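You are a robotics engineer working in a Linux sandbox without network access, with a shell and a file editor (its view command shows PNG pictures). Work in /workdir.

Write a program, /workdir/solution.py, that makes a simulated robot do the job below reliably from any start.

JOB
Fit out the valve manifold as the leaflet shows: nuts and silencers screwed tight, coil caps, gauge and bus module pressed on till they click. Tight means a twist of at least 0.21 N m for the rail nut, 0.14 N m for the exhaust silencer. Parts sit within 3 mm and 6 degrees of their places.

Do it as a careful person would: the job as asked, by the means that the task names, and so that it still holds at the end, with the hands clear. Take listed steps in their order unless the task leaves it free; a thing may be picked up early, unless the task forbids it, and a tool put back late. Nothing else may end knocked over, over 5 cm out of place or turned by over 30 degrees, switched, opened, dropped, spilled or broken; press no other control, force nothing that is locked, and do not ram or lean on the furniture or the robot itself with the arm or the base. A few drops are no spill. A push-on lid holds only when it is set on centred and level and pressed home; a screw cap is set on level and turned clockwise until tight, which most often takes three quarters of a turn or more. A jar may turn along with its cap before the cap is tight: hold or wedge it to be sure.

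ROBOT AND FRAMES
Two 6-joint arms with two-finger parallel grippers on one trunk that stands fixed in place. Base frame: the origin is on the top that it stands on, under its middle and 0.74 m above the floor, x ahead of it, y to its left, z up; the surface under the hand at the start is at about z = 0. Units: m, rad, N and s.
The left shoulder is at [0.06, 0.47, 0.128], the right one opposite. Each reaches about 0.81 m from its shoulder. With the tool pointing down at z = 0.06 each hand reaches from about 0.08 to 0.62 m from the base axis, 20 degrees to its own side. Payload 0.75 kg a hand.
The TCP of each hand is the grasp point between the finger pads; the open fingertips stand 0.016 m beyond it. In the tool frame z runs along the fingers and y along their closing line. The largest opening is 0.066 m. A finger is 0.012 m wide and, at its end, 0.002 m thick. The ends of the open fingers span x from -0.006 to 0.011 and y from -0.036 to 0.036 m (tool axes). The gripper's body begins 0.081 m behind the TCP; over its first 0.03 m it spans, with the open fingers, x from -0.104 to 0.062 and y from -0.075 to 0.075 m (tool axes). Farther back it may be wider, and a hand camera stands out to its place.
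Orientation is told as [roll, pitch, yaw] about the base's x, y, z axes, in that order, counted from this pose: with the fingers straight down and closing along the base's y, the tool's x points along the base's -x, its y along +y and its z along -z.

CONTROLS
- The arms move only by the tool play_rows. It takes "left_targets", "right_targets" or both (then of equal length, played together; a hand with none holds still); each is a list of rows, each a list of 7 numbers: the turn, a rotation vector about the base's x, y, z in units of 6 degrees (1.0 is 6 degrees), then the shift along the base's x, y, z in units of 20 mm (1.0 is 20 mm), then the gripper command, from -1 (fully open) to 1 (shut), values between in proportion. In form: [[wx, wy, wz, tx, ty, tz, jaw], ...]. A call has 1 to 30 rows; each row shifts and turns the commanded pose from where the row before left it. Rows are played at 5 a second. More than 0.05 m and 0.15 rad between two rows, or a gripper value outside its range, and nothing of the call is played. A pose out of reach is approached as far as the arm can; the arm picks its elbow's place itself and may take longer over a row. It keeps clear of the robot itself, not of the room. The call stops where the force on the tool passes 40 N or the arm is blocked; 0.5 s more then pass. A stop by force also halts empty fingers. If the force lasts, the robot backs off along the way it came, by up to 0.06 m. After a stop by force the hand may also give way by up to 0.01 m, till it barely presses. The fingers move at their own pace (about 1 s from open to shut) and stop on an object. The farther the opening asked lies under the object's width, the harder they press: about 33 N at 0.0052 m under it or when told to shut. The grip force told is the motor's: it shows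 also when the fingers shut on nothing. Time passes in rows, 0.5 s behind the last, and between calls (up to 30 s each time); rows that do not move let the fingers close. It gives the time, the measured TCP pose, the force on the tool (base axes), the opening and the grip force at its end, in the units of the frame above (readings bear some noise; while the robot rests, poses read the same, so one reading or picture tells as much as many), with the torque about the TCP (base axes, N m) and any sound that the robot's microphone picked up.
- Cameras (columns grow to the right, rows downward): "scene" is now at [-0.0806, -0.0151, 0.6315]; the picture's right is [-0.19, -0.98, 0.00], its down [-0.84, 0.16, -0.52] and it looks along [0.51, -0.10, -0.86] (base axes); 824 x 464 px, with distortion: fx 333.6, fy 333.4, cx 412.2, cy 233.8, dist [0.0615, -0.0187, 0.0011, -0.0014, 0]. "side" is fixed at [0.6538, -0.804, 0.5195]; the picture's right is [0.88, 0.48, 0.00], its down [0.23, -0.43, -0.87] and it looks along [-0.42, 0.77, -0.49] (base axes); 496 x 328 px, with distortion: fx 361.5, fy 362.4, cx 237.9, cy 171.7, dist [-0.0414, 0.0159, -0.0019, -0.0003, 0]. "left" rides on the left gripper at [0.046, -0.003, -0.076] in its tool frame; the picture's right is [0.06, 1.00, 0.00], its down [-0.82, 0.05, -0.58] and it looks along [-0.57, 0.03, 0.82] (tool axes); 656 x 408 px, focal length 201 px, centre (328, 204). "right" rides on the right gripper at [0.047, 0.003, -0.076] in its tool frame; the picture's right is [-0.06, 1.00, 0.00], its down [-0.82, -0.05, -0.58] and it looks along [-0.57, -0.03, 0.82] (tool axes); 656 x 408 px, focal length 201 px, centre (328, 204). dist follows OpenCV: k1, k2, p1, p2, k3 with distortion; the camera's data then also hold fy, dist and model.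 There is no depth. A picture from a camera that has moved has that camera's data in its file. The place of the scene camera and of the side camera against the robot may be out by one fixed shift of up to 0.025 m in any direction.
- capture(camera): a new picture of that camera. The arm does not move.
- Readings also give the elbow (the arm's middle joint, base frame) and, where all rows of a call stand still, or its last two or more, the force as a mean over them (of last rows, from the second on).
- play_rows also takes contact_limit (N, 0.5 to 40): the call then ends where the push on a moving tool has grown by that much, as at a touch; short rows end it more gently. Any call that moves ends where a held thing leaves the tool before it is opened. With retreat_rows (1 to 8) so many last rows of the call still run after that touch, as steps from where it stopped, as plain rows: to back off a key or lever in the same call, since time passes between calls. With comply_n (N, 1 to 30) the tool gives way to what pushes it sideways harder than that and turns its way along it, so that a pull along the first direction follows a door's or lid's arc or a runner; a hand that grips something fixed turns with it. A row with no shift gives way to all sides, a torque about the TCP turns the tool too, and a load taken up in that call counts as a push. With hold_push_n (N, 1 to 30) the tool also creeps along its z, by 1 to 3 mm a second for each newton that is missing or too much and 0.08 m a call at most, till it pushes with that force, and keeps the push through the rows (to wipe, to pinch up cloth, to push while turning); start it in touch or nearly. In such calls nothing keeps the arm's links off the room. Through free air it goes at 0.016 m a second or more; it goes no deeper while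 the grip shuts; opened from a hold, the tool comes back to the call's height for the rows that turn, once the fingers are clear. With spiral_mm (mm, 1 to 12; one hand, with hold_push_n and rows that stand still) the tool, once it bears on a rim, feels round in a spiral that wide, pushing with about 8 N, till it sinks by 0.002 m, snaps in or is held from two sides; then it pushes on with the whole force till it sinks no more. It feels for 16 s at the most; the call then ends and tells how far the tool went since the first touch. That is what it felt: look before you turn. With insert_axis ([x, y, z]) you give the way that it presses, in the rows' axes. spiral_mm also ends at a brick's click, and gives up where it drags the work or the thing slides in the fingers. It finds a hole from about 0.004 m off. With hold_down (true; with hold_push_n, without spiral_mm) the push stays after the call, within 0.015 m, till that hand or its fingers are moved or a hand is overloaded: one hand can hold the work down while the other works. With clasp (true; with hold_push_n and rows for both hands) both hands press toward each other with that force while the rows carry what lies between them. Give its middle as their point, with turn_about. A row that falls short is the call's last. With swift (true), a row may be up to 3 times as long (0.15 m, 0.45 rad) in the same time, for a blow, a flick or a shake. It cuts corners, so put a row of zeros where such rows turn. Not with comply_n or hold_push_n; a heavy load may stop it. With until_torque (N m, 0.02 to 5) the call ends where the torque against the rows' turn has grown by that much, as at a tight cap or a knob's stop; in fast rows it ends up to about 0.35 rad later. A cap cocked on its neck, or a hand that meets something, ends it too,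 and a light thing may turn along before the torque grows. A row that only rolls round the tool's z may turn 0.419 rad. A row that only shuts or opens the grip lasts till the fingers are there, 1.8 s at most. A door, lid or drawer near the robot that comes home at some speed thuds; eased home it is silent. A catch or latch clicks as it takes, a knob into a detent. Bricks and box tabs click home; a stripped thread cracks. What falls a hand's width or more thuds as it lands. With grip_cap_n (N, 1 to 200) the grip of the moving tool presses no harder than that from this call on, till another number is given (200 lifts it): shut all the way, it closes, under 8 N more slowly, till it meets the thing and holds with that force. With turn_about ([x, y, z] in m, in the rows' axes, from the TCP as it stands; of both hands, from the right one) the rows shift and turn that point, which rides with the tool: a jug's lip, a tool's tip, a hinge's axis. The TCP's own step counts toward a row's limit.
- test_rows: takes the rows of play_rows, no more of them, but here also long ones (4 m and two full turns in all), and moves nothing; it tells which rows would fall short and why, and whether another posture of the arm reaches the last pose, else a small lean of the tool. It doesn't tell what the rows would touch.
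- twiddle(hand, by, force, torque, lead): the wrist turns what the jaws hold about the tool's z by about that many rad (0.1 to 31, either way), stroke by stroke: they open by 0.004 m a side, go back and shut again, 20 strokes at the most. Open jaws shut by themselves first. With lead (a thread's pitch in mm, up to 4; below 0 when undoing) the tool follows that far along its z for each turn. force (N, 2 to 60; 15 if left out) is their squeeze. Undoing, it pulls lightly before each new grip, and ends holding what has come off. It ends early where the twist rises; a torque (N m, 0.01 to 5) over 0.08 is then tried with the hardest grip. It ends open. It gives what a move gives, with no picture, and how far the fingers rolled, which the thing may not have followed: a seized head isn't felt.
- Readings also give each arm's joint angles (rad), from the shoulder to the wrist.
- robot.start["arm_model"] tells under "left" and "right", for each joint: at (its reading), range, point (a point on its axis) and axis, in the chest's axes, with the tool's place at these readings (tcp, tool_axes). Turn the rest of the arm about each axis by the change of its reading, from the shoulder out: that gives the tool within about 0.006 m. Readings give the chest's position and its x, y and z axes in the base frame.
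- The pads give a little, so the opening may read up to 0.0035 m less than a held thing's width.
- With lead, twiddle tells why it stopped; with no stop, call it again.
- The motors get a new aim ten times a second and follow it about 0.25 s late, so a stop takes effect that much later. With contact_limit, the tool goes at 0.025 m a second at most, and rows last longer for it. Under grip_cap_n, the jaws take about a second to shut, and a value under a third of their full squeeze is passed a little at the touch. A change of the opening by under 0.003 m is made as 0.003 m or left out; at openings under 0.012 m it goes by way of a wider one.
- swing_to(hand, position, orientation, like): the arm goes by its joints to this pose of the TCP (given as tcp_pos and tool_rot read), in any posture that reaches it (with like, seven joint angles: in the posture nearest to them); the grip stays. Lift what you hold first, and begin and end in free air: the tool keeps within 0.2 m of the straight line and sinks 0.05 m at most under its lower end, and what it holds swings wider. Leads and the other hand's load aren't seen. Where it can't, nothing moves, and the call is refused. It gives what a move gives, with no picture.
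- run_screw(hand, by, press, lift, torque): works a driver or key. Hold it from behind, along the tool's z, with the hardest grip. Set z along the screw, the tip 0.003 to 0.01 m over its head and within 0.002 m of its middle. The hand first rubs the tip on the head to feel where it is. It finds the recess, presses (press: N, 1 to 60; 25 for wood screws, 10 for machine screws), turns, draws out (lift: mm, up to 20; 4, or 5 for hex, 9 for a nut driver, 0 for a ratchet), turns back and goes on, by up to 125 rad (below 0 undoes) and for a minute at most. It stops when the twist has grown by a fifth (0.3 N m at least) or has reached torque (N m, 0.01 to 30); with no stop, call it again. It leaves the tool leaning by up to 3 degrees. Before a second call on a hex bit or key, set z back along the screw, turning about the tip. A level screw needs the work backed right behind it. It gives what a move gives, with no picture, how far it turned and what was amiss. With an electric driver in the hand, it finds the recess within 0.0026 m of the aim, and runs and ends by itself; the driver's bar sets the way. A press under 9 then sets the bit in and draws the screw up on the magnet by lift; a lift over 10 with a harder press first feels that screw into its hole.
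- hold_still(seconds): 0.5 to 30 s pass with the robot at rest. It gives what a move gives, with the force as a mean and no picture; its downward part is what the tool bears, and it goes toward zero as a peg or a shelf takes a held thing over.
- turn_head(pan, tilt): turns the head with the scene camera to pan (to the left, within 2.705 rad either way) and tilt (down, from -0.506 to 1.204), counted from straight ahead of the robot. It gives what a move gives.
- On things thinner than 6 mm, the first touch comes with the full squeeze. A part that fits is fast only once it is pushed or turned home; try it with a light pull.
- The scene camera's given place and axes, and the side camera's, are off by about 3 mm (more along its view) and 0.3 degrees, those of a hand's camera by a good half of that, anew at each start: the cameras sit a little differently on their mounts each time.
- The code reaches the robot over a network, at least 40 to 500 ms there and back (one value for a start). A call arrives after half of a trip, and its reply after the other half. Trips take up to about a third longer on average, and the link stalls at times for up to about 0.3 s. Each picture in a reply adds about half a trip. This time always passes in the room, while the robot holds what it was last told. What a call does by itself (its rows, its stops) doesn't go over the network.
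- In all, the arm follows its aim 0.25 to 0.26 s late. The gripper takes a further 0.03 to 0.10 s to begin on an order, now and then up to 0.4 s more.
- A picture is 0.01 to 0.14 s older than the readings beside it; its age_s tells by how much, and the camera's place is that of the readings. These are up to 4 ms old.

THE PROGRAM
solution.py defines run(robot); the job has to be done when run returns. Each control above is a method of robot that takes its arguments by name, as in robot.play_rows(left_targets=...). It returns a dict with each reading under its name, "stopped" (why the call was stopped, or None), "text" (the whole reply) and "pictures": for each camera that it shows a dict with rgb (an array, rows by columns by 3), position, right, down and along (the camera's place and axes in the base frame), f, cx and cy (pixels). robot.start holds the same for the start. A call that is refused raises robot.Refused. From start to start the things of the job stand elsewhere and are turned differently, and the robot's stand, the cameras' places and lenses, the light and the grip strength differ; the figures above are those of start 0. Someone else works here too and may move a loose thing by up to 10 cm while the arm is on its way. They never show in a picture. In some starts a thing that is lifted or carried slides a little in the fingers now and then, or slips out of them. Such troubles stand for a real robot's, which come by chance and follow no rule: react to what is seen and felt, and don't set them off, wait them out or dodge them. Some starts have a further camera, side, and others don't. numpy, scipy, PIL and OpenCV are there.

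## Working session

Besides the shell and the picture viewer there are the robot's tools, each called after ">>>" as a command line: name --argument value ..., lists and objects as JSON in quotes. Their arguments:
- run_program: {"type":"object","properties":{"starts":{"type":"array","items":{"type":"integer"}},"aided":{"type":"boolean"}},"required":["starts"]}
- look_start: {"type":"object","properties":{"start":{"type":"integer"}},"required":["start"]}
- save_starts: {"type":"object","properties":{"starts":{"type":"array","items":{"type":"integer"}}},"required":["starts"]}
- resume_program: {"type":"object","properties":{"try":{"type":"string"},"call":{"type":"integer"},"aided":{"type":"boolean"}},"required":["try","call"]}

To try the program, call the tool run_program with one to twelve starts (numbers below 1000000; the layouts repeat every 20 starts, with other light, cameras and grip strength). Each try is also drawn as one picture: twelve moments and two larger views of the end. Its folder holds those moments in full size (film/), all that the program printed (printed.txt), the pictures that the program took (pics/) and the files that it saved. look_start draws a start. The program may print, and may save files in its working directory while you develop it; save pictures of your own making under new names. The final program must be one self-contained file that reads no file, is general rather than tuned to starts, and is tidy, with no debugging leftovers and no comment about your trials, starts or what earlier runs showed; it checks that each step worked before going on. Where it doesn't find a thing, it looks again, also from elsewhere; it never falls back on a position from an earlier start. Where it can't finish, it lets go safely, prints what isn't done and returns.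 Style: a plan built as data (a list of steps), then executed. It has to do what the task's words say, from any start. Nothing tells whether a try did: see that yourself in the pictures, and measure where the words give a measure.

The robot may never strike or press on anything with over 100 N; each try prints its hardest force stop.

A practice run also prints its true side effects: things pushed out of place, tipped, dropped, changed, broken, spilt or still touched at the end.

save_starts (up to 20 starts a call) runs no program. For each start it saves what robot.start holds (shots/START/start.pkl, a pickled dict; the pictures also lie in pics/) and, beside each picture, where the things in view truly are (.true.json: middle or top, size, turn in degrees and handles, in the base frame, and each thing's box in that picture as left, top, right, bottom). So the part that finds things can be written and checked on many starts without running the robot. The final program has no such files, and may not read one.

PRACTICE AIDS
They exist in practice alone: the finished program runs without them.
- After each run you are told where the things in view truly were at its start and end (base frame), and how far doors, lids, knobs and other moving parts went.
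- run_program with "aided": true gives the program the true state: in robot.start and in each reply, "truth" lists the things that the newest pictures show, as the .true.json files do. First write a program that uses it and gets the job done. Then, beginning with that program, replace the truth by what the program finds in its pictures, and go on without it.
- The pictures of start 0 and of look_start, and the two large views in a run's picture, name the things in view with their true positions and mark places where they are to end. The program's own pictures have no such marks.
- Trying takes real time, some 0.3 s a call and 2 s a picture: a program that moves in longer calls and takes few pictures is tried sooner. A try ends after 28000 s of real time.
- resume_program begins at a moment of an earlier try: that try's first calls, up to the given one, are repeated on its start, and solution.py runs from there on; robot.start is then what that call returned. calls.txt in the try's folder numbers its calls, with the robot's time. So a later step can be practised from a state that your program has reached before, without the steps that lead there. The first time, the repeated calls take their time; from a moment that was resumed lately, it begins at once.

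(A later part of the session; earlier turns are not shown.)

```bash
cd /workdir && cat src/c_shapes.py src/f_search.py
```

```text
# -------------------------------------------------------------------------------------- shapes

# The manifold's frame: x runs from station 1 to station 6, y to the back, z up from the table.
STATIONS = [(34 * k - 85, -24) for k in range(6)]
STUDS = [(-122, -37), (122, -37)]
PORTS = [(-22, 38), (45, 38), (110, 38)]
CONNECTOR = (-100, 38)
RACK_HOLES = [(227.3, 61.5), (287.2, 61.5), (355, 61.5)]
DECK, RACK_TOP = 28, 14


def manifold_shape():
    def above(low, high):
        return DECK + low, DECK + high

    solids = [block(both(145), (-72, 74), (8, DECK), "metal", spacing=4),
              block(both(163.3), (-72, 74), (0, 8), "slate", cut=3, tracked=0),
              block(both(16.8, CONNECTOR[0]), both(6.8, CONNECTOR[1]), above(0, 7.7), "black")]
    for x, y in STATIONS:
        solids += [block(both(9.2, x), both(24.65, y), above(0, 0.4), "black", cut=1.2, spacing=2.5),
                   block(both(2.5, x), both(15, y), above(0, 5), "metal", tracked=0),
                   block(both(6, x), (-83, -72), (12, 24), "brass", tracked=0)]
    for at in STUDS:
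        solids += [drum(6, above(0, 31.5), "metal", at, sides=6, tracked=0),
                   drum(4, above(31.5, 58), "metal", at, sides=8, tracked=0)]
    solids += [drum(5.3, above(0, 0.05), "black", at, sides=16) for at in PORTS]
    return Shape(*solids)


def leaflet_shape():
    """The leaflet on its stand, with its two darkest pictures; the origin is mid lower edge."""
    def slab(outline, colour, depths):
        corners = np.array([(*xy, depth) for xy in outline for depth in depths])
        return Solid(corners @ rot_x(60 * DEG).T, colour, spacing=6)

    return Shape(slab(itertools.product(both(211), (0, 302)), "white", (-3, 0)),
                 slab(itertools.product((58, 197), (15, 81)), "slate", (0, 0.2)),
                 slab([(-94, 41), (25, 12), (46, 50), (-70, 74)], "slate", (0, 0.2)),
                 Solid([(x, *yz) for x in both(205) for yz in ((6, 0), (153, 255), (200, 0))],
                       "white", tracked=0))


MANIFOLD, LEAFLET = manifold_shape(), leaflet_shape()
RACK = Shape(block((200.3, 386), (38.5, 84.4), (0, RACK_TOP), "slate", cut=2, spacing=3),
             *(drum(5.8, (RACK_TOP, RACK_TOP + 0.05), "black", at, sides=12) for at in RACK_HOLES))
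TRUNK = Shape(drum(52, (0, 35), "slate", sides=12), drum(34, (35, 95), "slate", sides=12),
              Solid([(x - z / 4, y, z) for x in both(17, 16) for y in both(17) for z in (95, 500)],
                    "slate"),
              *(solid for y in (-470, 470) for solid in (
                  drum(104, (0, 22), "black", (60, y), sides=8),
                  drum(68, (22, 85), "black", (60, y), sides=8),
                  block((-142, 0), both(52, y), (0, 50), "black"))))
WALLS = Shape(block((-800, -690), (-400, 570), (0, 800), "white", tracked=0),
              block((-800, 800), (470, 570), (0, 800), "white", tracked=0))
# The arm's links, each with z along it from its own joint; the hand's is in the tool frame.
LINKS = [Shape(block(both(35), both(55), (-45, 80), "black"),
               block(both(20), both(22), (80, 270), "black"),
               block((-28, 85), both(55), (262, 330), "black")),
         Shape(block(both(28), both(55), (-25, 70), "black"),
               block(both(32), both(32), (70, 330), "black")),
         Shape(block((-40, 72), both(75), (-125, -79), "black"),
               block((-45, 60), both(36), (-215, -125), "black"))]


def finger_shape(side):
    """One finger in the tool frame, with the gripper shut."""
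    def piece(*levels):
        return Solid([(x, side * y, z) for z, xs, ys in levels for x in xs for y in ys], "black",
                     tracked=0)

    return Shape(piece((16.5, (-5, 6.2), (0, 1.5)), (-44, (-28, 18.5), (5.8, 26.2))),
                 piece((-38, (-25, 17), (5.3, 24)), (-44, (-29, 23), (6, 26.5)),
                       (-49, (-31, 25.3), (6.5, 26.5)), (-55, (-29, 23.6), (7, 26.5)),
                       (-59, (-22, 18), (7, 26.5))),
                 piece((-58, (-21, 17.3), (7, 26.5)), (-81, (-21, 17.3), (7, 26.5))))


FINGERS = {side: finger_shape(side) for side in (-1, 1)}


def fingers(tool, opening):
    return [(shape, tool @ shift(y=side * opening / 2)) for side, shape in FINGERS.items()]


def hand_points():
    """Points all over the gripper, the side of the jaw that each moves with, and its margin."""
    points = []
    for z in (16.5, 11, 5, -2, -10, -20, -32, -44, -60):
        share = min((16.5 - z) / 60.5, 1)
        xs = np.linspace(-4.5 - 25 * share, 6 + 15 * share, 3 + int(3.9 * share))
        points += [(x, side * y, z, side, 4 * share) for x in xs for side in (-1, 1)
                   for y in (5.8 * share, 1.8 + 23 * share)]
    points += [(x, y, -81, 0, 10) for x in np.linspace(-104, 62, 8) for y in np.linspace(-75, 75, 7)]
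    points += [(x, y, z, 0, 10) for z in (-115, -160) for x in (-104, -20, 70) for y in (-75, 0, 75)]
    points = np.array(points, float)
    return points[:, :3] * MM, np.outer(points[:, 3], [0, 0.5, 0]), points[:, 4] * MM


HAND_POINTS, HAND_SIDES, HAND_MARGINS = hand_points()


@dataclass(eq=False)
class Kind:
    """A kind of part; its frame stands on the middle of its underside.

    folds is how often a full turn about z brings it onto itself, and 24 stands for round.
    grips lists where the pads may go, as (place, closing axis, width, dislike), in mm.
    falls lists the turns about x and y, in degrees, in which it can lie when it isn't upright.
    stem is the length of a stem that keeps it from standing anywhere but in a hole.
    """
    name: str
    count: int
    colour: str
    shape: Shape
    folds: int
    grips: list
    falls: tuple
    stem: float = 0.0

    def level(self, R):
        """Its pose, so turned, on a level top, with its main colour over the origin."""
        main = next(s.middle for s in self.shape.solids if s.colour == COLOUR[self.colour])
        return pose(R, [*-(R @ main)[:2], -(self.shape.corners @ R[2]).min()])

    @cached_property
    def rests(self):
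        """The poses in which it can lie on a level top, upright first."""
        return [self.level(rot_x(a * DEG) @ rot_y(b * DEG)) for a, b in ((0, 0), *self.falls)]

    @cached_property
    def attitudes(self):
        """Poses, turned every way, in which it touches a level top."""
        step = np.pi / 8
        return [self.level(rot_z(yaw) @ rot_y(tilt) @ rot_z(spin))
                for tilt in np.arange(9) * step
                for yaw in np.linspace(0, 2 * np.pi, max(round(16 * np.sin(tilt)), 1), False)
                for spin in np.arange(max(16 // self.folds, 1)) * step]

    def twins(self, T):
        return np.array([T @ pose(rot_z(2 * np.pi * k / self.folds)) for k in range(self.folds)])


ROUND = 24
ANY_FACE = ((0, 90), (0, -90), (90, 0), (-90, 0), (0, 180))


def valve_kind(colour, count):
    shape = Shape(block(both(10), (-26, 4), (0, 33.8), colour),
                  block(both(10), (4, 26), (0, 8.8), colour),
                  block(both(10), (4, 25.9), (8.8, 29.9), "white"),
                  block(both(4.2), both(4.2, 15), (29.9, 38), "brass"))
    grips = [((0, 0, 21), "x", 20, 0), ((0, -13, 21), "x", 20, 0.3), ((0, 13, 20), "x", 20, 0.4),
             ((0, 0, 19), "y", 52, 0.8)]
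    return Kind(f"{colour} valve", count, colour, shape, 1, grips, ANY_FACE)


BLUE_VALVE, GREEN_VALVE = valve_kind("blue", 3), valve_kind("green", 2)
PLATE = Kind("blanking plate", 1, "red",
             Shape(block(both(10), both(26), (0, 8.8), "red"),
                   block(both(9.9), (-24, -2.5), (8.8, 34), "red")),
             1, [((0, -11, 21), "x", 20, 0), ((0, -13, 23), "y", 21.5, 0.8)], ANY_FACE)
RAIL = Kind("clamp rail", 1, "steel",
            Shape(block(both(134), both(8.9), (0, 11.8), "steel", cut=1.2, spacing=3),
                  *(drum(4.6, (11.8, 11.85), "black", (x, 0), sides=12) for x in both(122))),
            2, [((x, 0, 10.5), "y", 18, abs(x) / 50) for x in (0, -25, 25, -50, 50)], ((90, 0),))
NUT = Kind("rail nut", 2, "red",
           Shape(drum(13.9, (5.2, 16), "red"), drum(4.1, (16, 16.05), "maroon", sides=12),
                 drum(8.5, (0.05, 5.2), "red", sides=12, tracked=0),
                 drum(4.1, (0, 0.05), "maroon", sides=12)),
           ROUND, [((0, 0, 11.5), "any", 28, 0)], ((0, 90), (0, 180)))
SILENCER = Kind("exhaust silencer", 2, "brass",
                Shape(drum(4.5, (0, 9), "brass", sides=12, tracked=0),
                      drum(11.7, (9, 21), "brass", sides=12, tracked=0.3),
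                      drum(10.6, (21, 45), "brass", top=9.57), drum(9.55, (45, 47), "brass", top=8)),
                ROUND, [((0, 0, 31), "any", 20.5, 0)], ((0, 92), (0, 180)), 9 * MM)
BUS_MODULE = Kind("bus module", 1, "yellow",
                  Shape(block(both(27.05), both(20.2), (0, 36.1), "yellow", cut=1.5),
                        *(solid for x in both(14.55) for solid in (
                            drum(6.2, (36.1, 44.4), "yellow", (x, 0), sides=12, tracked=0),
                            drum(6.2, (44.4, 44.45), "metal", (x, 0), sides=12),
                            drum(4.1, (44.4, 44.55), "black", (x, 0), sides=12)))),
                  2, [((0, 0, 21), "y", 40, 0), ((0, 0, 21), "x", 54, 0.4)], ANY_FACE[::2])
GAUGE = Kind("gauge", 1, "black",
             Shape(drum(4.5, (0, 10), "brass", sides=12, tracked=0),
                   drum(9.5, (10, 19.8), "brass", sides=12, tracked=0),
                   drum(20.5, (19.8, 37), "black"), drum(18.55, (37, 37.5), "white")),
             ROUND, [((0, 0, 28), "any", 41, 0)], ((0, 51), (0, 90), (0, 180)), 10 * MM)
CAP = Kind("coil cap", 5, "black",
           Shape(block(both(9), both(9), (0, 24.6), "black"),
                 drum(2.9, (24.6, 25.1), "yellow", sides=12)),
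           4, [((0, 0, 15), axis, 18, 0) for axis in "xy"], ((0, 90), (0, 180)))
KINDS = [BUS_MODULE, BLUE_VALVE, GREEN_VALVE, PLATE, NUT, SILENCER, CAP, RAIL, GAUGE]


# ------------------------------------------------------------------------------------ searching

NO_TURN = np.eye(3, dtype="f4")[None]
CELL = 2.5 * MM
LEVELS = np.array([0, RACK_TOP, DECK, DECK + 20, DECK + 34, DECK + 48]) * MM
GREYS = ("metal", "steel", "slate", "white", "black")
LOOKALIKES = {"black": ("black", "slate"), "metal": GREYS, "steel": GREYS,
              "brass": ("brass", "yellow"), "yellow": ("brass", "yellow")}


def find_manifold(picture):
    """The manifold's pose in a picture of the whole table, or None."""
    poses = [pose(rot_z(-90 * DEG), (x, y, 0))
             for x in np.arange(0.2, 0.5, 0.08) for y in np.arange(-0.24, 0.25, 0.08)]
    rough = scan(picture, MANIFOLD, poses, [], 0.044, 0.004)[:3]
    poses = [T @ pose(rot_z(angle * DEG)) for _, T in rough for angle in range(-6, 7, 2)]
    best = scan(picture, MANIFOLD, poses, [], 0.01, 0.002)[0][1]
    sighting = Sighting(MANIFOLD, best, leeway((0, 0, 2), (10, 10, 0)))
    match(picture, [sighting], leeway(0.3, 6), spans=(3, 2))
    return sighting.pose if sighting.support > 0.6 else None


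def find_leaflet(picture, manifold):
    """The pose of the leaflet, which stands behind the manifold."""
    poses = [manifold @ pose(rot_z(angle * DEG), (x, 0.235, 0))
             for x in np.arange(-0.24, 0.25, 0.06) for angle in (-6, -2, 2, 6)]
    best = scan(picture, LEAFLET, poses, [], 0.04, 0.005)[0][1]
    sighting = Sighting(LEAFLET, best, leeway((0, 0, 3), (8, 8, 0)))
    match(picture, [sighting], spans=(4, 2))
    return sighting.pose


def exposure(picture, shape, T, others):
    """The share of a shape that lies in the picture with nothing before it."""
    points = apply(inverse(picture.pose) @ T, shape.edges[::4, 0])
    ranges = cast(picture.in_view(others + [(shape, T)]), np.zeros(3), unit(points))
    free = (ranges[3] == len(others)) | (ranges[0] > norm(points, axis=1) - MM)
    return np.mean(free & picture.holds(picture.project(points)) & (points[:, 2] > 0.02))


def ringed(picture, T):
    """How clearly, from 0 to 1, the flat top of a nut at T shows a ring, as its underside would."""
    angles, radii = np.arange(0, 360, 10) * DEG, np.linspace(6, 12, 13) * MM
    points = np.c_[np.cos(angles), np.sin(angles), 0 * angles][:, None] * radii[:, None]
    shade = sample(picture.tones, picture.pixels(apply(T, points + NUT.shape.high * UP)))[..., 2]
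    bumps = np.ptp(shade - np.linspace(shade[:, 0], shade[:, -1], len(radii)).T, axis=1)
    eye = apply(inverse(T), picture.pose[:3, 3])
    return np.clip(np.median(bumps) / 0.06 - 1, 0, 1) * (norm(eye) < min(0.26, 1.4 * eye[2]))


def refine(picture, shape, T, others, freedom):
    """Matches one shape to a picture; gives how well it fits, from 0 to 1, and its pose."""
    sighting = Sighting(shape, T, freedom)
    match(picture, [sighting] + [Sighting(*other, trust=0) for other in others], spans=(4, 2))
    gap = np.hypot(1.5, picture.focal[0] * 1.2 * MM / norm(T[:3, 3] - picture.pose[:3, 3]))
    colours, _ = best_turn(picture, [(shape, sighting.pose)] + others, NO_TURN, gap)
    score = np.sqrt(colours * sighting.support) * sighting.extent / (sighting.extent + 1 + 20 * shape.radius)
    if shape is NUT.shape:
        score -= 0.2 * ringed(picture, sighting.pose)
    return score, sighting.pose


STANDING, TUMBLED = leeway((0.3, 0.3, 8), (5, 5, 0.4)), leeway((3, 3, 8), (5, 5, 0.8))


def spun(T, shape, angle):
    """A pose turned about the upright through its shape's middle."""
    return nudge(np.r_[UP * angle, 0, 0, 0], apply(T, shape.middle)) @ T


def best_fit(picture, shape, poses, others, reach):
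    """The best fit of a shape that lies flat within reach of one of some rough poses."""
    others = picture.behind_or_before(shape, poses[0], others)
    fine = 2.5 * MM / shape.radius
    fits = []
    for _, rough in scan(picture, shape, poses, others, reach, 3 * MM)[:2]:
        nearby = [spun(rough, shape, k * fine) for k in (0, -1, 1)]
        T = scan(picture, shape, nearby, others, 4.5 * MM, 1.5 * MM)[0][1]
        fits.append(refine(picture, shape, T, others, TUMBLED if lean(T) > 0.1 else STANDING))
    return max(fits, key=lambda fit: fit[0])


def clearance(shape, T, others):
    return gap_to(apply(T, shape.edges[::5, 0]), others, enough=0.02)


def free_fit(picture, shape, T, others):
    """The best fit of a shape near a pose, however it may be tilted or raised."""
    for size in np.array([6, 5, 4, 3]) * MM:
        middle, reach = apply(T, shape.middle), (shape.high - shape.low) / 2
        turns = T[:3, :3].T * size / np.sqrt(reach @ reach - reach ** 2)[:, None]
        twists = np.r_[np.c_[turns, np.zeros((3, 3))],
                       [np.r_[0, 0, 0, 2 * size * unit(middle - picture.pose[:3, 3])]]]
        poses = [T] + [nudge(sign * twist, middle) @ T for twist in twists for sign in (-1, 1)]
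        T = scan(picture, shape, poses, others, size, size / 2)[0][1]
    for _ in range(2):
        score, T = refine(picture, shape, T, others, leeway(8, 5))
    sunk = -min(clearance(shape, T, others), apply(T, shape.corners)[:, 2].min())
    return score - 20 * max(abs(sunk) - 3 * MM, 0), T


def patches(picture, kind, manifold, placed):
    """Yields places on the table that show a kind's colour for no known reason, clearest first.

    Each comes as a pose; for the rail it also tells the direction.
    """
    leaflet = [pair for pair in placed if pair[0] is LEAFLET]
    shown = ("black", "white", "metal") if kind is GAUGE else (kind.colour,)
    known = picture.cover(placed, LOOKALIKES.get(shown[-1], shown)) | picture.cover(leaflet)
    odd = ((picture.shares[[COLOUR[name] for name in shown]].max(0) > 0.8) & ~known).astype("f4")
    x, y = np.meshgrid(np.arange(-0.64, 0.64, CELL), np.arange(-0.40, 0.38, CELL))
    ground = np.stack([x, y, DECK * MM * ((np.abs(x) < 0.145) & (np.abs(y) < 0.073))], -1)
    seen = apply(inverse(picture.pose) @ manifold, ground * [1, 1, 0] + kind.shape.middle * UP)
    uv = picture.project(seen)
    plan = sample(odd, uv) * picture.holds(uv) * (seen[..., 2] > 0.02)
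    size = max(3, round(0.8 * (kind.shape.high - kind.shape.low)[:2].min() / CELL))
    if kind is RAIL:
        angles = np.arange(0, 180, 3) * DEG
        along, across = np.meshgrid(*[np.arange(-54, 55)] * 2)
        bars = [(np.abs(across * np.cos(a) - along * np.sin(a)) < 3) & (np.hypot(along, across) < 54)
                for a in angles]
        layers = (cv2.filter2D(plan, -1, bar.astype("f4") / bar.sum()) for bar in bars)
    else:
        angles, layers = [0], [cv2.blur(plan, (size, size)) - 0.8 * cv2.blur(plan, (33, 33))]
    density, direction = np.zeros_like(plan), np.zeros_like(plan)
    for angle, layer in zip(angles, layers):
        direction[layer > density], density = angle, np.maximum(density, layer)
    density = cv2.GaussianBlur(density, (0, 0), 1.5)
    for _ in range(3 * kind.count + 6):
        row, column = np.unravel_index(density.argmax(), density.shape)
        if density[row, column] < 0.16:
            return
        cv2.circle(density, (int(column), int(row)), 9, 0, -1)
        yield manifold @ pose(rot_z(direction[row, column]), ground[row, column] * [1, 1, 0])


def identify(picture, kind, spot, others, fallen):
    """The best fit of a kind of part at a spot, either upright or fallen over."""
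    if kind is RAIL:
        steps = [pose(rot_z(angle * DEG)) @ shift(x)
                 for x in (0, -0.04, 0.04, -0.08, 0.08) for angle in (0, -2.5, 2.5)]
    else:
        steps = [pose(rot_z(angle * DEG)) for angle in range(0, 360 // (1 if fallen else kind.folds), 15)]
    rests = kind.rests[1:] if fallen else kind.rests[:1]
    poses = [spot @ step @ rest for rest in rests for step in steps]
    return best_fit(picture, kind.shape, poses, others, 0.03 if kind is GAUGE else 0.021)


def identify_propped(picture, kind, spot, others):
    """The best fit of a part that shows at a spot, if it lies on or against other things."""
    shape, eye = kind.shape, picture.pose[:3, 3]
    ray = apply(spot, shape.middle * UP) - eye
    others = picture.behind_or_before(shape, spot, others)
    attitudes = kind.attitudes
    if kind is RAIL:
        attitudes = [shift(x) @ kind.level(rot_z(yaw * DEG) @ rot_y(tilt * DEG) @ rest[:3, :3])
                     for x in (-0.06, -0.02, 0.02, 0.06) for yaw in range(-6, 7, 3)
                     for tilt in range(-21, 22, 7) for rest in kind.rests]
    poses = []
    for T, level in itertools.product(attitudes, LEVELS):
        height = level + apply(T, shape.middle)[2]
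        T = pose(spot[:3, :3], [*(eye + ray * (height - eye[2]) / ray[2])[:2], level]) @ T
        if abs(clearance(shape, T, others)) < 8 * MM:
            poses.append(T)
    rough = scan(picture, shape, poses, others, 0.016, 4 * MM)[:8]
    fits = [free_fit(picture, shape, T, others) for score, T in rough if score > 0.3]
    return max(fits, key=lambda fit: fit[0], default=(0, spot))


def find_rail_on(manifold, pictures, others):
    """The pose of the rail if it lies along the manifold, or None.

    There it is grey on grey, so it takes several pictures together to make it out.
    """
    shape = RAIL.shape

    def merit(T, reach=0.0, step=1.5 * MM):
        return np.mean([scan(picture, shape, [T], others, reach, step)[0][0] for picture in pictures])

    def climb(T):
        for size in np.array([3, 3, 2, 2, 1, 1]) * MM:
            T = max((T @ shift(k * size) for k in range(-30, 31, 3)), key=merit)
            for twist in np.diag([1 / 0.01, 1 / 0.1, 1 / 0.1, 1, 1, 1]) * size:
                T = max((T @ nudge(k * twist, shape.middle) for k in (0, -1, 1)), key=merit)
        return T

    poses = [manifold @ pose(rot_z(yaw * DEG), (0, y * MM, level * MM)) @ rest
             for yaw in range(-24, 25, 2) for y in range(-70, 71, 6)
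             for level in (DECK + 2, DECK + 37) for rest in RAIL.rests]
    poses = [T for T in poses if abs(clearance(shape, T, others)) < 5 * MM]
    poses.sort(key=lambda T: -merit(T, 2 * MM, 2 * MM))
    best = max(map(climb, poses[:6]), key=merit)
    log('  rail on manifold %.2f' % merit(best))  # DEV
    return best if merit(best) > 0.0 else None
```

```bash
cd /workdir && cat dev/st.sh; for d in runs/021_start* runs/022_start* runs/024_start*; do echo "$d: $(grep -E 'lowered clamp rail' $d/log.txt | awk '{printf "%s ", $5}')"; done; grep -h -E "sight" runs/024_start*/log.txt | cut -c1-260 | head -20
```

```text
#!/bin/bash
# st.sh START 'step pattern' nth(first) count [include-regex] : show parts of a step's log
d=$(ls -d /workdir/runs/*_start$1 | tail -1)
awk -v p="$2" -v a=$3 -v n=$4 '/=====/{on=0; if(index($0,p)){c++; on=(c>=a&&c<a+n)}} on' $d/log.txt | grep -E "${5:-.}" | sed -E 's/ +/ /g; s/\[ /[/g; s/ cpu [0-9]+//; s/stops so far.*//' | cut -c1-${6:-130}
runs/021_start27: r[-0.2 
runs/021_start29: r[0. r[0.2 r[ r[ r[ r[0.2 r[-0.2 r[ r[ r[0.4 r[-0.6 r[-0. r[-0.2 r[-0.3 r[ r[-0.1 
runs/021_start30: r[-0.1 
runs/021_start33: r[-0.1 
runs/021_start34: r[-0. 
runs/021_start36: r[ 
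runs/021_start37: r[ r[-0.1 r[ 
runs/021_start39: r[ r[ r[ 
runs/021_start55: r[ r[0.2 r[-0.1 r[-0. r[ 
runs/021_start81: r[-0.1 
runs/021_start92: r[-0. 
runs/021_start98: r[-0.1 
runs/022_start104: r[ 
runs/024_start101: 
runs/024_start103: 
runs/024_start107: 
runs/024_start108: r[ r[ r[ r[-0.5 
runs/024_start113: 
runs/024_start114: r[0. 
  sight [25.9 27.7 29.2 29.8 30.  29.1 29.7 28.7 25.4 25.7 26.2] r[0. 0. 0.] t[-6.4 -0.  -0.7] ([0.31, -0.108, 0.095], 90.0, 177, [0.088, 0.101]) [299.3 -92.9  89.9]
  sight [59.3 62.6 61.5 64.  64.9 64.7 84.  82.2 65.1 62.2 63.1] r[-0.1 -1.2  0.4] t[6.9 2.2 1.6] ([0.306, -0.108, 0.095], 91.0, 179, [0.088, 0.101]) [ 302.6 -106.6   92.4]
  sight [76.  74.5 74.8 74.8 88.4 88.7 77.3 77.1 72.8 75.  76.7] r[ 0.   0.1 -0.1] t[-1.2  0.3 -1.6] ([0.301, -0.001, 0.093], -90.0, 0, [0.087, 0.1]) [304.8   1.   88.5]
```

```bash
cd /workdir && cat src/d_vision.py; cat dev/trace.py dev/inject.py
```

```text
# ------------------------------------------------------------------------------------ pictures

def sample(image, uv):
    """The image's values at the places uv, an array of any shape that ends in (column, row)."""
    flat = np.nan_to_num(uv.reshape(-1, 2)).clip(-9, 9999).astype("f4")
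    grid = np.resize(flat, (len(flat) // 256 + 1, 256, 2))
    values = cv2.remap(image, grid, None, cv2.INTER_LINEAR, borderMode=cv2.BORDER_REPLICATE)
    values = values.reshape(-1, *image.shape[2:])[:len(flat)]
    return values.reshape(*uv.shape[:-1], *image.shape[2:])


def camera_pose(data):
    axes = np.array([data["right"], data["down"], data["along"]]).T
    return pose(rot(rotvec(axes)), data["position"])


BLOOM = 0.35


class Picture:
    """One picture with its camera. A hand's camera also knows its fingers, which hide things.

    bloom is by how many pixels white spreads into black.
    """

    LOOKS = np.array(list(PALETTE.values()), "f4").reshape(-1, 2, 2, 3).transpose(1, 2, 3, 0)

    def __init__(self, data, camera=None, riders=(), placed=(), bloom=BLOOM):
        self.bloom = bloom
        self.rgb = np.asarray(data["rgb"], "f4")
        self.size = np.array(self.rgb.shape[1::-1])
        self.focal = np.array([data["f"], data.get("fy", data["f"])])
        self.centre = np.array([data["cx"], data["cy"]]) - 0.5
        self.dist = np.array(data.get("dist", np.zeros(5)), float)
        self.pose = camera_pose(data) if camera is None else camera
        self.data = data  # DEV
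        self.riders = list(riders)
        self.table = self.table_colour(placed)  # DEV
        self.smooth = cv2.GaussianBlur(self.rgb / self.table_colour(placed), (0, 0), 0.6)
        red, green, blue = cv2.split(np.log(self.smooth + 0.08))
        red, blue = red - green, blue - green
        damping = 1 / np.sqrt(1 + 2 * (red * red + blue * blue))
        self.tones = cv2.merge([red * damping, blue * damping, np.log(self.smooth.mean(2) + 0.08)])

    def table_colour(self, placed):
        """The colour of the bare table where it is well lit."""
        uv = np.mgrid[2:self.size[0]:6, 2:self.size[1]:6].reshape(2, -1).T
        pixels = sample(cv2.blur(self.rgb, (5, 5)), uv) + 1
        pale = (pixels.max(1) < 2.2 * pixels.min(1)) & (pixels[:, 1] > 60)
        near = pale & (np.abs(self.on_level(uv, 0)[:, :2] - [0.3, 0]) < [0.32, 0.54]).all(1)
        bare = near & ~self.cover(placed, margin=12)[uv[:, 1], uv[:, 0]]
        pixels = pixels[next((mask for mask in (bare, near, pale) if mask.sum() > 80), ...)]
        return np.median(pixels[pixels[:, 1] >= np.median(pixels[:, 1])], axis=0)

    def project(self, points):
        """Pixels of points in the camera's frame."""
        xy = points[..., :2] / np.maximum(points[..., 2:], 1e-3)
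        if self.dist.any():
            k1, k2, p1, p2, k3 = self.dist
            r2 = np.minimum((xy ** 2).sum(-1, keepdims=True), 3.5)
            radial = 1 + r2 * (k1 + r2 * (k2 + r2 * k3)) + 2 * (xy @ [[p2], [p1]])
            xy = xy * radial + r2 * [p2, p1]
        return xy * self.focal + self.centre

    def pixels(self, points):
        return self.project(apply(inverse(self.pose), points))

    def rays(self, uv):
        """Unit rays, in the camera's frame, through pixels."""
        xy = (np.reshape(uv, (-1, 2)) - self.centre) / self.focal
        if self.dist.any() and len(xy):
            xy = cv2.undistortPoints(xy[:, None], np.eye(3), self.dist)[:, 0]
        return unit(np.c_[xy, np.ones(len(xy))])

    def on_level(self, uv, height):
        """The points at a height that the pixels show."""
        rays, eye = self.rays(uv) @ self.pose[:3, :3].T, self.pose[:3, 3]
        return eye + rays * ((height - eye[2]) / np.minimum(rays[:, 2:], -1e-3))

    def holds(self, uv, margin=3):
        return ((uv >= margin) & (uv < self.size - margin)).all(-1)

    def unlikeness(self, tones, colour):
        """How far tones, given as three arrays, are from the nearer of a colour's two looks."""
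        usual, other = (sum(np.square((t - m[colour]) / s[colour]) for t, m, s in zip(tones, *look))
                        for look in self.LOOKS)
        return np.minimum(usual, other + 2)

    def likeness(self, tones, colour):
        """How well tones go with a colour, from 0 to 1."""
        return 1 / (1 + (self.unlikeness(np.moveaxis(tones, -1, 0), colour) / 12) ** 2)

    @cached_property
    def shares(self):
        """For each colour a map of how likely each pixel is to show it."""
        tones = cv2.split(self.tones)
        maps = np.array([1 / np.square(np.square(1 + self.unlikeness(tones, colour) / 8))
                         for colour in COLOUR.values()])
        return np.minimum(1.3 * maps / np.maximum(maps.max(0), 0.025), 1).astype("f2")

    def cover(self, placed, colours=PALETTE, margin=2):
        """A mask of the pixels taken by those solids of the placed shapes that have the colours."""
        mask = np.zeros(self.size[::-1], "u1")
        wanted = [COLOUR[name] for name in colours]
        for shape, T in self.in_view(placed):
            for solid in shape.solids:
                corners = apply(T, solid.corners)
                if solid.colour in wanted and corners[:, 2].max() > 0.02:
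                    uv = np.rint(self.project(corners)).clip(-30000, 30000).astype("i4")
                    cv2.fillConvexPoly(mask, cv2.convexHull(uv), 1)
        return cv2.dilate(mask, np.ones((2 * margin + 1,) * 2, "u1")) > 0

    def behind_or_before(self, shape, T, placed, slack=0.03):
        """Those placed shapes that may overlap a shape in the picture."""
        def cone(shape, T, slack=0.0):
            ray = apply(T, shape.middle) - self.pose[:3, 3]
            sine = (shape.radius + slack) / norm(ray)
            return unit(ray), np.arcsin(sine) if sine < 1 else np.pi

        axis, width = cone(shape, T, slack)
        return [other for other in placed for ray, spread in [cone(*other)]
                if np.arccos(np.clip(axis @ ray, -1, 1)) < width + spread]

    def in_view(self, placed):
        """The (shape, pose) pairs in the camera's frame, followed by what rides with it."""
        to_camera = inverse(self.pose)
        return [(shape, to_camera @ T) for shape, T in placed] + self.riders


@dataclass
class Outline:
    """The visible edge points of some placed shapes.

    sides holds the colours due on either side of each, beyond tells which side is off the
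    shape, and scale is the number of pixels to a millimetre.
    """
    owner: np.ndarray
    local: np.ndarray
    uv: np.ndarray
    normal: np.ndarray
    weight: np.ndarray
    sides: np.ndarray
    beyond: np.ndarray
    scale: np.ndarray


def outline(picture, placed, tracked, gap=1.3, most=2000):
    """The outline of those placed shapes whose indices are in tracked."""
    placed = picture.in_view(placed)
    owner, local, points, ends = [], [], [], []
    for k in tracked:
        shape, T = placed[k]
        edges = shape.edges[shape.edges_facing(inverse(T)[:3, 3])]
        owner.append(np.full(len(edges), k))
        local.append(edges[:, 0])
        points.append(apply(T, edges[:, 0]))
        ends.append(apply(T, edges[:, 0] + edges[:, 1]))
    owner, local, points, ends = map(np.concatenate, (owner, local, points, ends))
    uv = picture.project(points)
    along = picture.project(ends) - uv
    keep = np.flatnonzero(picture.holds(uv) & (points[:, 2] > 0.02))
    keep = keep[::len(keep) // most + 1]
    owner, local, points, uv, along = (a[keep] for a in (owner, local, points, uv, along))
    normal = unit(along[:, ::-1] * [1, -1])
    probes = np.concatenate([uv, uv - gap * normal, uv + gap * normal])
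    ranges, colour, face, hit = (a.reshape(3, len(uv), *a.shape[1:])
                                 for a in cast(placed, np.zeros(3), picture.rays(probes)))
    keep = ranges[0] > norm(points, axis=1) - 0.7 * MM
    keep &= (hit[1] == owner) | (hit[2] == owner)
    alike = colour[1] == colour[2]
    keep &= ~alike | (((face[1] * face[2]).sum(1) < 0.5) & (colour[1] != COLOUR["black"]))
    weight = np.minimum(norm(along, axis=1) / 3, 1.2) * np.where(alike, 0.4, 1.0)
    columns = (owner, local, uv, normal, weight, colour[1:].T, (hit[1:] != owner).T,
               picture.focal[0] * MM / points[:, 2])
    return Outline(*(column[keep] for column in columns))


def edge_candidates(picture, line, span, count=3):
    """The best edges across each outline point: their offsets, merits and steps in brightness."""
    steps = np.arange(-span - 3, span + 3.01, 0.5)
    places = line.uv[:, None] + steps[:, None] * line.normal[:, None]
    aside = line.normal[:, None, ::-1] * [0.9, -0.9]
    profile = sum(sample(picture.smooth, places + k * aside) for k in (-1, 0, 1)) / 3
    change = profile[:, 3:] + profile[:, 2:-1] - profile[:, 1:-2] - profile[:, :-3]
    strength = norm(change, axis=2)
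    tones = sample(picture.tones, places)
    likeness = [picture.likeness(tones, line.sides[:, k, None]) for k in (0, 1)]
    before, after = (np.maximum(likeness[k], 0.35 * line.beyond[:, k, None] * (1 - likeness[1 - k]))
                     for k in (0, 1))
    left, middle, right = strength[:, 3:-5], strength[:, 4:-4], strength[:, 5:-3]
    agreement = (np.maximum(before[:, :-11], before[:, 2:-9])
                 * np.maximum(after[:, 9:-2], after[:, 11:]))
    shade = profile.mean(2) + 0.03
    merit = middle ** 2 / (middle ** 2 + (0.045 + 0.1 * shade[:, 5:-6]) ** 2) * agreement
    merit *= (middle > left) & (middle >= right)
    vertex = 0.25 * (right - left) / np.maximum(2 * middle - left - right, 1e-6)
    offsets = steps[5:-6] + 0.25 + vertex.clip(-0.25, 0.25)
    contrast = (shade[:, 10:-1] - shade[:, 1:-10]) / (shade[:, 10:-1] + shade[:, 1:-10])
    best = np.argsort(-merit, axis=1)[:, :count]
    return [np.take_along_axis(a, best, 1) for a in (offsets, merit, contrast)]


def leeway(degrees, millimetres):
    """A freedom to turn about and shift along x, y and z by so much."""
    spreads = np.r_[np.broadcast_to(degrees, 3) * DEG, np.broadcast_to(millimetres, 3) * MM]
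    return np.diag(spreads)[:, spreads > 0]


@dataclass
class Sighting:
    """A shape to match to a picture.

    freedom is a 6 x n matrix whose columns are the twists, about the shape's middle, by which
    its pose is in doubt; None means that it stays as it is. support and extent come out of the
    match: the share of its outline that was found, and how much outline was due.
    """
    shape: Shape
    pose: np.ndarray
    freedom: np.ndarray = None
    trust: float = 1.0
    support: float = 0.0
    extent: float = 0.0


def match(picture, sightings, camera_freedom=None, pivot=None, spans=(7, 3, 2)):
    """Moves the camera and the sightings so that their outlines fall on the picture's edges.

    The camera's freedom is about pivot. Gives the covariance that is left of its twist.
    """
    camera_freedom = np.zeros((6, 0)) if camera_freedom is None else camera_freedom
    pivot = picture.pose[:3, 3].copy() if pivot is None else pivot
    freedoms = [camera_freedom] + [np.zeros((6, 0)) if s.freedom is None else s.freedom
                                   for s in sightings]
    stops = np.cumsum([0] + [f.shape[1] for f in freedoms])
    slots = [slice(a, b) for a, b in zip(stops, stops[1:])]
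    camera, starts = picture.pose.copy(), [s.pose.copy() for s in sightings]
    middles = [apply(s.pose, s.shape.middle) for s in sightings]
    tracked = [k for k, s in enumerate(sightings) if s.trust > 0]
    trust = np.array([s.trust for s in sightings])
    bloom, bloom_freedom = picture.bloom, 0.2 * (camera_freedom.size > 0)
    state = np.zeros(stops[-1] + 1)
    information = np.eye(len(state))

    def place():
        motion = nudge(camera_freedom @ state[slots[0]], pivot)
        picture.pose, picture.bloom = motion @ camera, bloom + bloom_freedom * state[-1]
        for s, start, middle, freedom, slot in zip(sightings, starts, middles, freedoms[1:],
                                                   slots[1:]):
            s.pose = nudge(freedom @ state[slot], middle) @ start if freedom.size else start

    def linearise(line):
        """How far each point now lies along its search line, and the slopes of that."""
        points = np.zeros_like(line.local)
        for k in tracked:
            points[line.owner == k] = apply(sightings[k].pose, line.local[line.owner == k])
        seen = apply(inverse(picture.pose), points)
        across = line.normal * picture.focal / seen[:, 2:]
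        pull = np.c_[across, -(across * seen[:, :2]).sum(1) / seen[:, 2]] @ picture.pose[:3, :3].T
        slopes = np.zeros((len(points), len(state)))
        for k in tracked:
            rows = line.owner == k
            for sign, centre, index in ((1, middles[k], k + 1), (-1, pivot, 0)):
                if freedoms[index].size:
                    lever = np.c_[np.cross(points[rows] - centre, pull[rows]), pull[rows]]
                    slopes[rows, slots[index]] = sign * lever @ freedoms[index]
        return ((picture.project(seen) - line.uv) * line.normal).sum(1), slopes

    for span in spans:
        line = outline(picture, [(s.shape, s.pose) for s in sightings], tracked)
        if len(line.uv) < 3:
            found = np.zeros(len(line.uv))
            break
        offsets, merit, contrast = edge_candidates(picture, line, span)
        slack = np.hypot(1.0, 0.45 * line.scale)[:, None]
        for width in np.geomspace(span / 2, 0.55, 6 if span > 3 else 3):
            moved, slopes = linearise(line)
            gaps = offsets - moved[:, None] + picture.bloom * contrast
            shares = merit * np.exp(-0.5 * (gaps / width) ** 2)
            found = np.minimum(2.5 * (merit * (np.abs(gaps) < slack)).max(1), 1)
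            total = shares.sum(1) + 1e-9
            slopes[:, -1] = -bloom_freedom * (shares * contrast).sum(1) / total
            weight = line.weight * trust[line.owner] * total / (total + 0.15) / width ** 2
            information = slopes.T @ (slopes * weight[:, None]) + np.eye(len(state))
            wanted = (shares * gaps).sum(1) / total
            state += np.linalg.solve(information, slopes.T @ (weight * wanted) - state)
            place()
    for k in tracked:
        weight = line.weight * (line.owner == k) * (line.sides[:, 0] != line.sides[:, 1])
        sightings[k].extent = weight.sum()
        sightings[k].support = weight @ found / max(weight.sum(), 1e-9)
    return camera_freedom @ np.linalg.inv(information)[slots[0], slots[0]] @ camera_freedom.T


def best_turn(picture, placed, turns, gap):
    """Which of some turns of the camera best lays the first shape's colours on the picture.

    Looks gap pixels to either side of the outline. Gives the score, from 0 to 1, and the turn.
    """
    line = outline(picture, placed, [0], gap, most=260)
    keep = line.sides[:, 0] != line.sides[:, 1]
    if keep.sum() < 8:
        return 0.0, np.eye(3)
    score, contrast = line.weight[keep] / line.weight[keep].sum(), 0
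    faint = COLOUR["steel"] in placed[0][0].colours
    for side, sign in enumerate((-1, 1)):
        rays = picture.rays(line.uv[keep] + sign * gap * line.normal[keep])
        uv = picture.project(rays.astype("f4") @ turns)
        column, row = np.rint(uv).clip(0, picture.size - 1).astype(int).transpose(2, 0, 1)
        share, other = (picture.shares[line.sides[keep, k], row, column] for k in (side, 1 - side))
        share = np.maximum(share, 0.7 * line.beyond[keep, side] * (1 - other))
        score = score * np.where(picture.holds(uv), share, 0.5)
        if faint:
            contrast = contrast + sign * picture.tones[row, column]
    if faint:
        score = score * np.minimum(norm(contrast, axis=-1) / 0.1, 1)
    score = score.sum(1)
    best = np.argmax(score - 0.1 * norm(turns - np.eye(3), axis=(1, 2)))
    return score[best], turns[best].astype(float)


def turns_about(ray, step, count, rolls=(0,)):
    """A grid of turns that swing a ray aside by up to count steps, and roll about it."""
    axes = rot_between(UP, unit(ray)) * step
    steps = range(-count, count + 1)
    return np.array([rot(axes @ v) for v in itertools.product(steps, steps, rolls)], "f4")


def turn_to_fit(picture, placed, reach):
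    """Turns a camera that may be far off, by up to reach, till the first shape roughly fits."""
    ray = apply(inverse(picture.pose), placed[0][1][:3, 3])
    for step, gap in ((reach / 7, 3.5), (reach / 20, 2.0)):
        _, turn = best_turn(picture, placed, turns_about(ray, step, 7, range(-4, 5, 2)), gap)
        picture.pose = picture.pose @ pose(rot(rotvec(turn)))


def scan(picture, shape, poses, others, reach, step):
    """Slides each of some poses, level, by up to reach; gives (score, pose) pairs, best first."""
    results, turns, aimed = [], None, None
    for T in poses:
        middle = apply(T, shape.middle)
        ray = apply(inverse(picture.pose), middle)
        if aimed is None or norm(ray - aimed) > 0.02:
            turns, aimed = turns_about(ray, step / norm(ray), round(reach / step)), ray
        gap = max(1.3, 0.8 * step * picture.focal[0] / norm(ray))
        score, turn = best_turn(picture, [(shape, T)] + others, turns, gap)
        found = picture.on_level(picture.project(ray @ turn), middle[2])[0]
        results.append((score, shift(*(found - middle)) @ T))
    return sorted(results, key=lambda result: -result[0])
import pickle,time,os,traceback
np.set_printoptions(precision=1,suppress=True,linewidth=200)
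_LOG=open('log.txt','w'); _N=[0]; _T={}
def log(*a): print(*a,file=_LOG,flush=True)
_STD=('_tcp_pos','_tool_rot','_contact_force','_ft_torque','_opening','_finger_force','_joint angles','_elbow','chest','head pan','clock','joints allow','_mean force','stops so far')
_BIN=open('moves.pkl','wb')
def trace(arm):
    r=arm.reply; extra=[l for l in r['text'].splitlines() if not any(k in l.split(':')[0] for k in _STD)]
    opts=dict(_T['call']);rows=opts.pop(arm.name+'_targets',[])
    pickle.dump(dict(arm=arm.name,rows=rows,opts=opts,reply={k:v for k,v in r.items() if k not in('truth','pictures')},aim=arm.aim,drag=arm.drag.copy(),reading=arm.reading,load=arm.load and arm.load.kind.name,by=[f.name for f in traceback.extract_stack()[-7:-3]]),_BIN);_BIN.flush()
    log('%.1f'%r['clock'],arm.name[0],'n%d'%len(rows),*[f'{k}={v}' for k,v in opts.items()],arm.tool[:3,3]*1e3,'F',arm.force.round(),'Mz %.2f'%r[arm.name+'_ft_torque'][2],'op %.1f/%.0f'%(arm.opening*1e3,r[arm.name+'_finger_force']),*extra)
def keep(pic,bench,arm):
    _N[0]+=1; os.makedirs('k',exist_ok=True)
    names={id(k.shape):k.name for k in KINDS}|{id(s):'L%d'%i for i,s in enumerate(LINKS)}|{id(s):'F%d'%i for i,s in FINGERS.items()}
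    d=dict(data=pic.data,pose=pic.pose,riders=[(names[id(s)],T) for s,T in pic.riders],manifold=bench.manifold,leaflet=bench.leaflet,parts=[(p.kind.name,p.pose,p.fitted,p.seen_from) for p in bench.lying()],truth=_T.get('truth'))
    if arm: d|=dict(tool=arm.tool,opening=arm.opening,load=arm.load and arm.load.kind.name,hold=arm.hold,arm=arm.name)
    pickle.dump(d,open('k/%03d.pkl'%_N[0],'wb')); log('  pic',_N[0],'cpu %.0f'%time.process_time()); return _N[0]
class Spy:
    def __init__(s,r): s.r=r
    def __getattr__(s,k): return getattr(s.r,k)
    def play_rows(s,**k): _T['call']=k; return s.r.play_rows(**k)
    def swing_to(s,**k):
        _T['call']={}
        try: return s.r.swing_to(**k)
        except s.r.Refused as e: log('REFUSED',e); raise
    def capture(s,**k):
        o=s.r.capture(**k); _T['truth']=o.get('truth'); ('heard' in o['text']) and log('CAPTURE',o['text']); return o
def truth_near(name,p):
    c=[t for t in _T.get('truth') or [] if t['name']==name]
    if not c: return None
    t=min(c,key=lambda t:norm(np.array(t['centre'])-p)); return t['centre'],t['yaw'],t['tilt'],t.get('foot_top_z')
def off(T,G):
    tw=twist_between(G,T); return 'r%s t%s'%(G[:3,:3].T@tw[:3]/DEG,G[:3,:3].T@tw[3:]/MM)


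import zlib
INJ=dict(p={'clamp rail':3},default=1,tries=8)
_done=Counter();TRIES=6
_rng=np.random.default_rng(zlib.crc32(os.getcwd().encode()))
def _play(s,**k):
    _T['call']=k
    import sys
    fr=sys._getframe();st=[]
    while fr: st.append(fr);fr=fr.f_back
    names=[f.f_code.co_name for f in st]
    if 'travel' in names and names[names.index('travel')+1]=='lower':
        loc=st[names.index('travel')+1].f_locals;seat=loc['seat'];key=loc['arm'].name+'_targets';rows=k[key]
        if not seat.name.startswith(('the table','the rack')) and len(rows)>5 and len(rows)<28 and _done[seat.name]<INJ['p'].get(seat.kind.name,INJ['default']):
            _done[seat.name]+=1
            rest=norm(np.cumsum(np.array(rows)[::-1,3:5],0)[::-1],axis=1)*.02
            cut_=max(1,int((rest>_rng.uniform(0,.07)).sum()))
            rows=(rows[:cut_]+[r[:6]+[-1.] for r in rows[cut_:cut_+1]]+[[0]*6+[-1.]]*3)[:30]
            o=dict(s.r.play_rows(**{key:rows}));o['text']+='\nINJECTED: left the tool';return o
    return s.r.play_rows(**k)
Spy.play_rows=_play
_attempt=attempt
def attempt(fitter,*a):
    if max(arm.reply['clock'] for arm in fitter.arms)>2700: return False
    return _attempt(fitter,*a)
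import builtins
def print(*a,**k): builtins.print(*a,file=_LOG,flush=True)
```

```bash
cd /workdir && for s in 29 55 37 39; do echo "--- $s"; dev/st.sh $s 'set on clamp rail' 1 3 'hover|lowered|TROUBLE|=====|choose|spiral' 170 | head -34; done
```

```text
--- 29
===== set on clamp rail (the studs)
 choose right cost 3.0 the studs [485.8 -124.7 -0.2] slant 15
TROUBLE the clamp rail slipped out of the fingers
===== set on clamp rail (the studs)
TROUBLE no clamp rail was found that can be gripped
===== set on clamp rail (the studs)
TROUBLE no clamp rail was found that can be gripped
--- 55
===== set on clamp rail (the studs)
 choose right cost 1.1 the studs [455.5 -410.3 0.3] slant 0
 hover r[-0.2 -0.2 0.1] t[0.3 -0.5 26.9] slant 9
 lowered clamp rail False r[0.1 0. -0.3] t[0.3 -0.4 23.6] ([0.301, -0.103, 0.092], 90.0, 0, [0.086, 0.098])
 hover r[-0.1 -0.1 0.1] t[-0.1 0. 25.8] slant 8
 lowered clamp rail False r[0.2 0. 0. ] t[0.7 -0.3 23.6] ([0.302, -0.104, 0.092], 90.0, 0, [0.086, 0.098])
523.6 r n2 hold_push_n=6 spiral_mm=3 insert_axis=[0, 0, -1] [308.8 -94.1 82.2] F [-2. -3. -2.] Mz 0.06 op 17.2/33 the right tool went since the first touch: [0.0007, 0.00
 lowered clamp rail False r[-0.1 -0.1 0. ] t[-3.6 0.2 -0.4] ([0.302, -0.099, 0.068], 90.0, 0, [0.062, 0.074])
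 hover r[0.1 0. -0.2] t[0.5 0. 25.1] slant 8
 lowered clamp rail False r[-0. 0.2 0.2] t[0.3 -1.2 23.6] ([0.301, -0.103, 0.092], 90.0, 0, [0.086, 0.098])
542.3 r n2 hold_push_n=6 spiral_mm=4 insert_axis=[0, 0, -1] [308.8 -94.9 82. ] F [-2. -4. -2.] Mz 0.04 op 17.2/33 the right tool went since the first touch: [0.0016, 0.00
 lowered clamp rail True r[0. 0. -0.] t[-2.9 0.3 -0.7] ([0.302, -0.1, 0.068], 90.0, 0, [0.062, 0.074])
--- 37
===== set on clamp rail (the studs)
 choose left cost 1.7 the studs [382.2 155.5 -1.1] slant 8
 hover r[-0. 0.1 -0. ] t[-0.1 -0.1 26.5] slant 8
 lowered clamp rail False r[0.2 -0.5 0. ] t[1.9 -0.2 22.1] ([0.252, -0.049, 0.091], 90.0, 0, [0.085, 0.097])
 hover r[0.1 0.4 0.1] t[-0.4 0. 26.7] slant 8
 lowered clamp rail False r[-0.1 -0.3 -0. ] t[0.3 0.1 23.3] ([0.252, -0.048, 0.092], 90.0, 0, [0.086, 0.098])
380.6 l n2 hold_push_n=6 spiral_mm=3 insert_axis=[0, 0, -1] [250.3 -50.3 82.8] F [0. 4. -2.] Mz -0.02 op 17.5/31 the left tool went since the first touch: [0.0, -0.0018, 
 lowered clamp rail True r[0.5 -1.8 0.1] t[3. 0.7 -0.6] ([0.253, -0.05, 0.068], 90.0, 0, [0.062, 0.074])
TROUBLE the clamp rail does not sit right on the studs
===== set on clamp rail (the studs)
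--- 39
===== set on clamp rail (the studs)
 choose left cost 0.2 the studs [126.3 -11.3 0.7] slant 0
 hover r[-0. 0.1 0.1] t[0.2 0. 27. ] slant 1
 lowered clamp rail False r[0.3 -0.4 0.1] t[0.6 0.5 22.9] ([0.202, 0.003, 0.092], -90.0, 0, [0.086, 0.098])
 hover r[-0. 0.2 -0.1] t[-0.5 -0.2 23.3] slant 0
 lowered clamp rail False r[0.1 -0.4 0. ] t[0.6 0.4 23. ] ([0.202, 0.002, 0.092], -90.0, 1, [0.086, 0.098])
338.9 l n2 hold_push_n=6 spiral_mm=3 insert_axis=[0, 0, -1] [204.3 -9.1 81.6] F [0. -2. 1.] Mz 0.03 op 17.5/32 the left tool went since the first touch: [-0.0003, -0.0022
 lowered clamp rail True r[0.1 -0.3 0.2] t[2.9 0.2 -1.1] ([0.202, 0.0, 0.068], -90.0, 0, [0.062, 0.074])
```

```bash
cd /workdir && dev/st.sh 108 'set on clamp rail' 4 3 'hover|lowered|TROUBLE|=====|choose|spiral|sight|down|load|stopped' 190 | head -70
```

```text
===== set on clamp rail (the studs)
TROUBLE no clamp rail was found that can be gripped
===== set on clamp rail (the studs)
 choose right cost 4.1 the studs [327.3 -103. 74.4] slant 25
 load sup 0.96>0.96 ext 160 change [0.3 -4.7 -2.3] [-0.7 0.2 5.5]
 load sup 0.95>0.95 ext 160 change [0. -0.2 1.7] [-0.2 -0.1 0.3]
 load sup 0.97>0.97 ext 162 change [0.2 0. 0. ] [0.1 -0. -0.1]
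 sight [25.9 27.7 29.2 29.8 30. 29.1 29.7 28.7 25.4 25.7 26.2] r[0. 0. 0.] t[-6.4 -0. -0.7] ([0.31, -0.108, 0.095], 90.0, 177, [0.088, 0.101]) [299.3 -92.9 89.9]
 hover r[0.2 -0.3 0. ] t[6.8 8.6 26.6] slant 5
 down r[0. -0. 0.] t[6.2 7.8 25.9] to 23.0
 down r[0.3 0.2 -0. ] t[6. 8.1 25.3] to 20.2
 load sup 0.92>0.92 ext 162 change [0. -0. -0.] [-0. 0. 0.]
 lowered clamp rail False r[0.3 0.2 -0. ] t[6. 8.1 25.3] ([0.31, -0.106, 0.092], 90.0, 178, [0.086, 0.099])
 load sup 0.98>0.98 ext 160 change [0. 0.7 0.3] [-0. -0.1 -0.3]
 load sup 0.99>0.99 ext 160 change [0.1 0.1 0. ] [-0.1 -0. -0.1]
 load sup 0.96>0.96 ext 160 change [0.1 0.1 0. ] [0.1 0. -0.3]
 sight [59.3 62.6 61.5 64. 64.9 64.7 84. 82.2 65.1 62.2 63.1] r[-0.1 -1.2 0.4] t[6.9 2.2 1.6] ([0.306, -0.108, 0.095], 91.0, 179, [0.088, 0.101]) [302.6 -106.6 92.4]
764.8 r n0 [305.4 -103.1 110.6] F [-3. -6. -3.] Mz -0.03 op 17.3/33 stopped (right hand): the force on the tool passed its limit at 40 N (the readings are from after the stop) (hand on the o
 hover r[0.2 -0.7 -0.8] t[7.7 6.9 26.9] slant 4
 down r[0.4 -0.4 -0.9] t[6.9 7.7 26.6] to 23.0
 load sup 0.18>0.97 ext 158 change [0.4 -1.2 0.2] [-1.6 1.8 1.3]
 lowered clamp rail False r[0.9 0.7 -1. ] t[5.3 5.9 25.2] ([0.307, -0.101, 0.092], 89.0, 179, [0.086, 0.098])
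775.5 r n2 hold_push_n=6 spiral_mm=3 insert_axis=[0, 0, -1] [302.1 -98.9 97.8] F [-2. -5. -2.] Mz -0.07 op 17.3/32 the right tool went since the first touch: [-0.0044, -0.0004, -0.0122] stop
 load sup 0.78>0.89 ext 163 change [0. -1.6 0.3] [-7.6 0.4 -4.2]
 lowered clamp rail False r[0.8 3. -1. ] t[-2.6 1.2 16.7] ([0.303, -0.101, 0.081], 89.0, 175, [0.062, 0.099])
 load sup 0.44>0.44 ext 122 change [0.4 0.1 -2. ] [1. 0.5 0.3]
783.0 r n0 [299.9 -100.4 114.5] F [-5. -7. -3.] Mz -0.05 op 0.0/26 stopped (right hand): the held thing left the tool; the commanded pose is now the measured one
TROUBLE the clamp rail slipped out of the fingers
===== set on clamp rail (the studs)
 choose right cost 0.5 the studs [293.4 -98.2 70.7] slant 7
 load sup 0.90>0.90 ext 171 change [0.2 -11.6 -1. ] [-0.2 0.1 1. ]
 load sup 0.87>0.87 ext 188 change [-0.1 -10.8 0.1] [-0.2 -0. 0.9]
 load sup 0.62>0.95 ext 155 change [-0.1 -10.6 0.4] [-7.2 0. -3. ]
819.2 r n0 [297.9 -92.4 99.4] F [4. 8. -1.] Mz -0.08 op 17.3/33 stopped (right hand): the force on the tool passed its limit at 40 N (the readings are from after the stop); the commanded pos
 hover r[-0.6 0.2 0.8] t[-3.6 -2.8 19.9] slant 33
822.6 r n2 [297.6 -92.4 98.9] F [5. 11. 0.] Mz -0.02 op 17.3/33 stopped in row 2 (right hand): the force on the tool passed its limit at 40 N (the readings are from after the stop); the comm
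 down r[-0.5 0.2 1.2] t[-3.7 -3.1 18.6] to 23.0
 load sup 0.68>0.99 ext 152 change [0.2 -6.7 -0.3] [2.5 -0. 0.3]
 lowered clamp rail False r[-0.5 6.9 1.5] t[-1.4 -3.1 19.5] ([0.299, -0.101, 0.086], 91.0, 172, [0.062, 0.11])
825.4 r n0 [300.7 -92. 101.2] F [6. 12. -1.] Mz -0.06 op 17.3/34 stopped (right hand): the force on the tool passed its limit at 40 N (the readings are from after the stop); the commanded po
set on clamp rail (the studs): the right arm was stopped on its way
TROUBLE the right arm was stopped on its way
```

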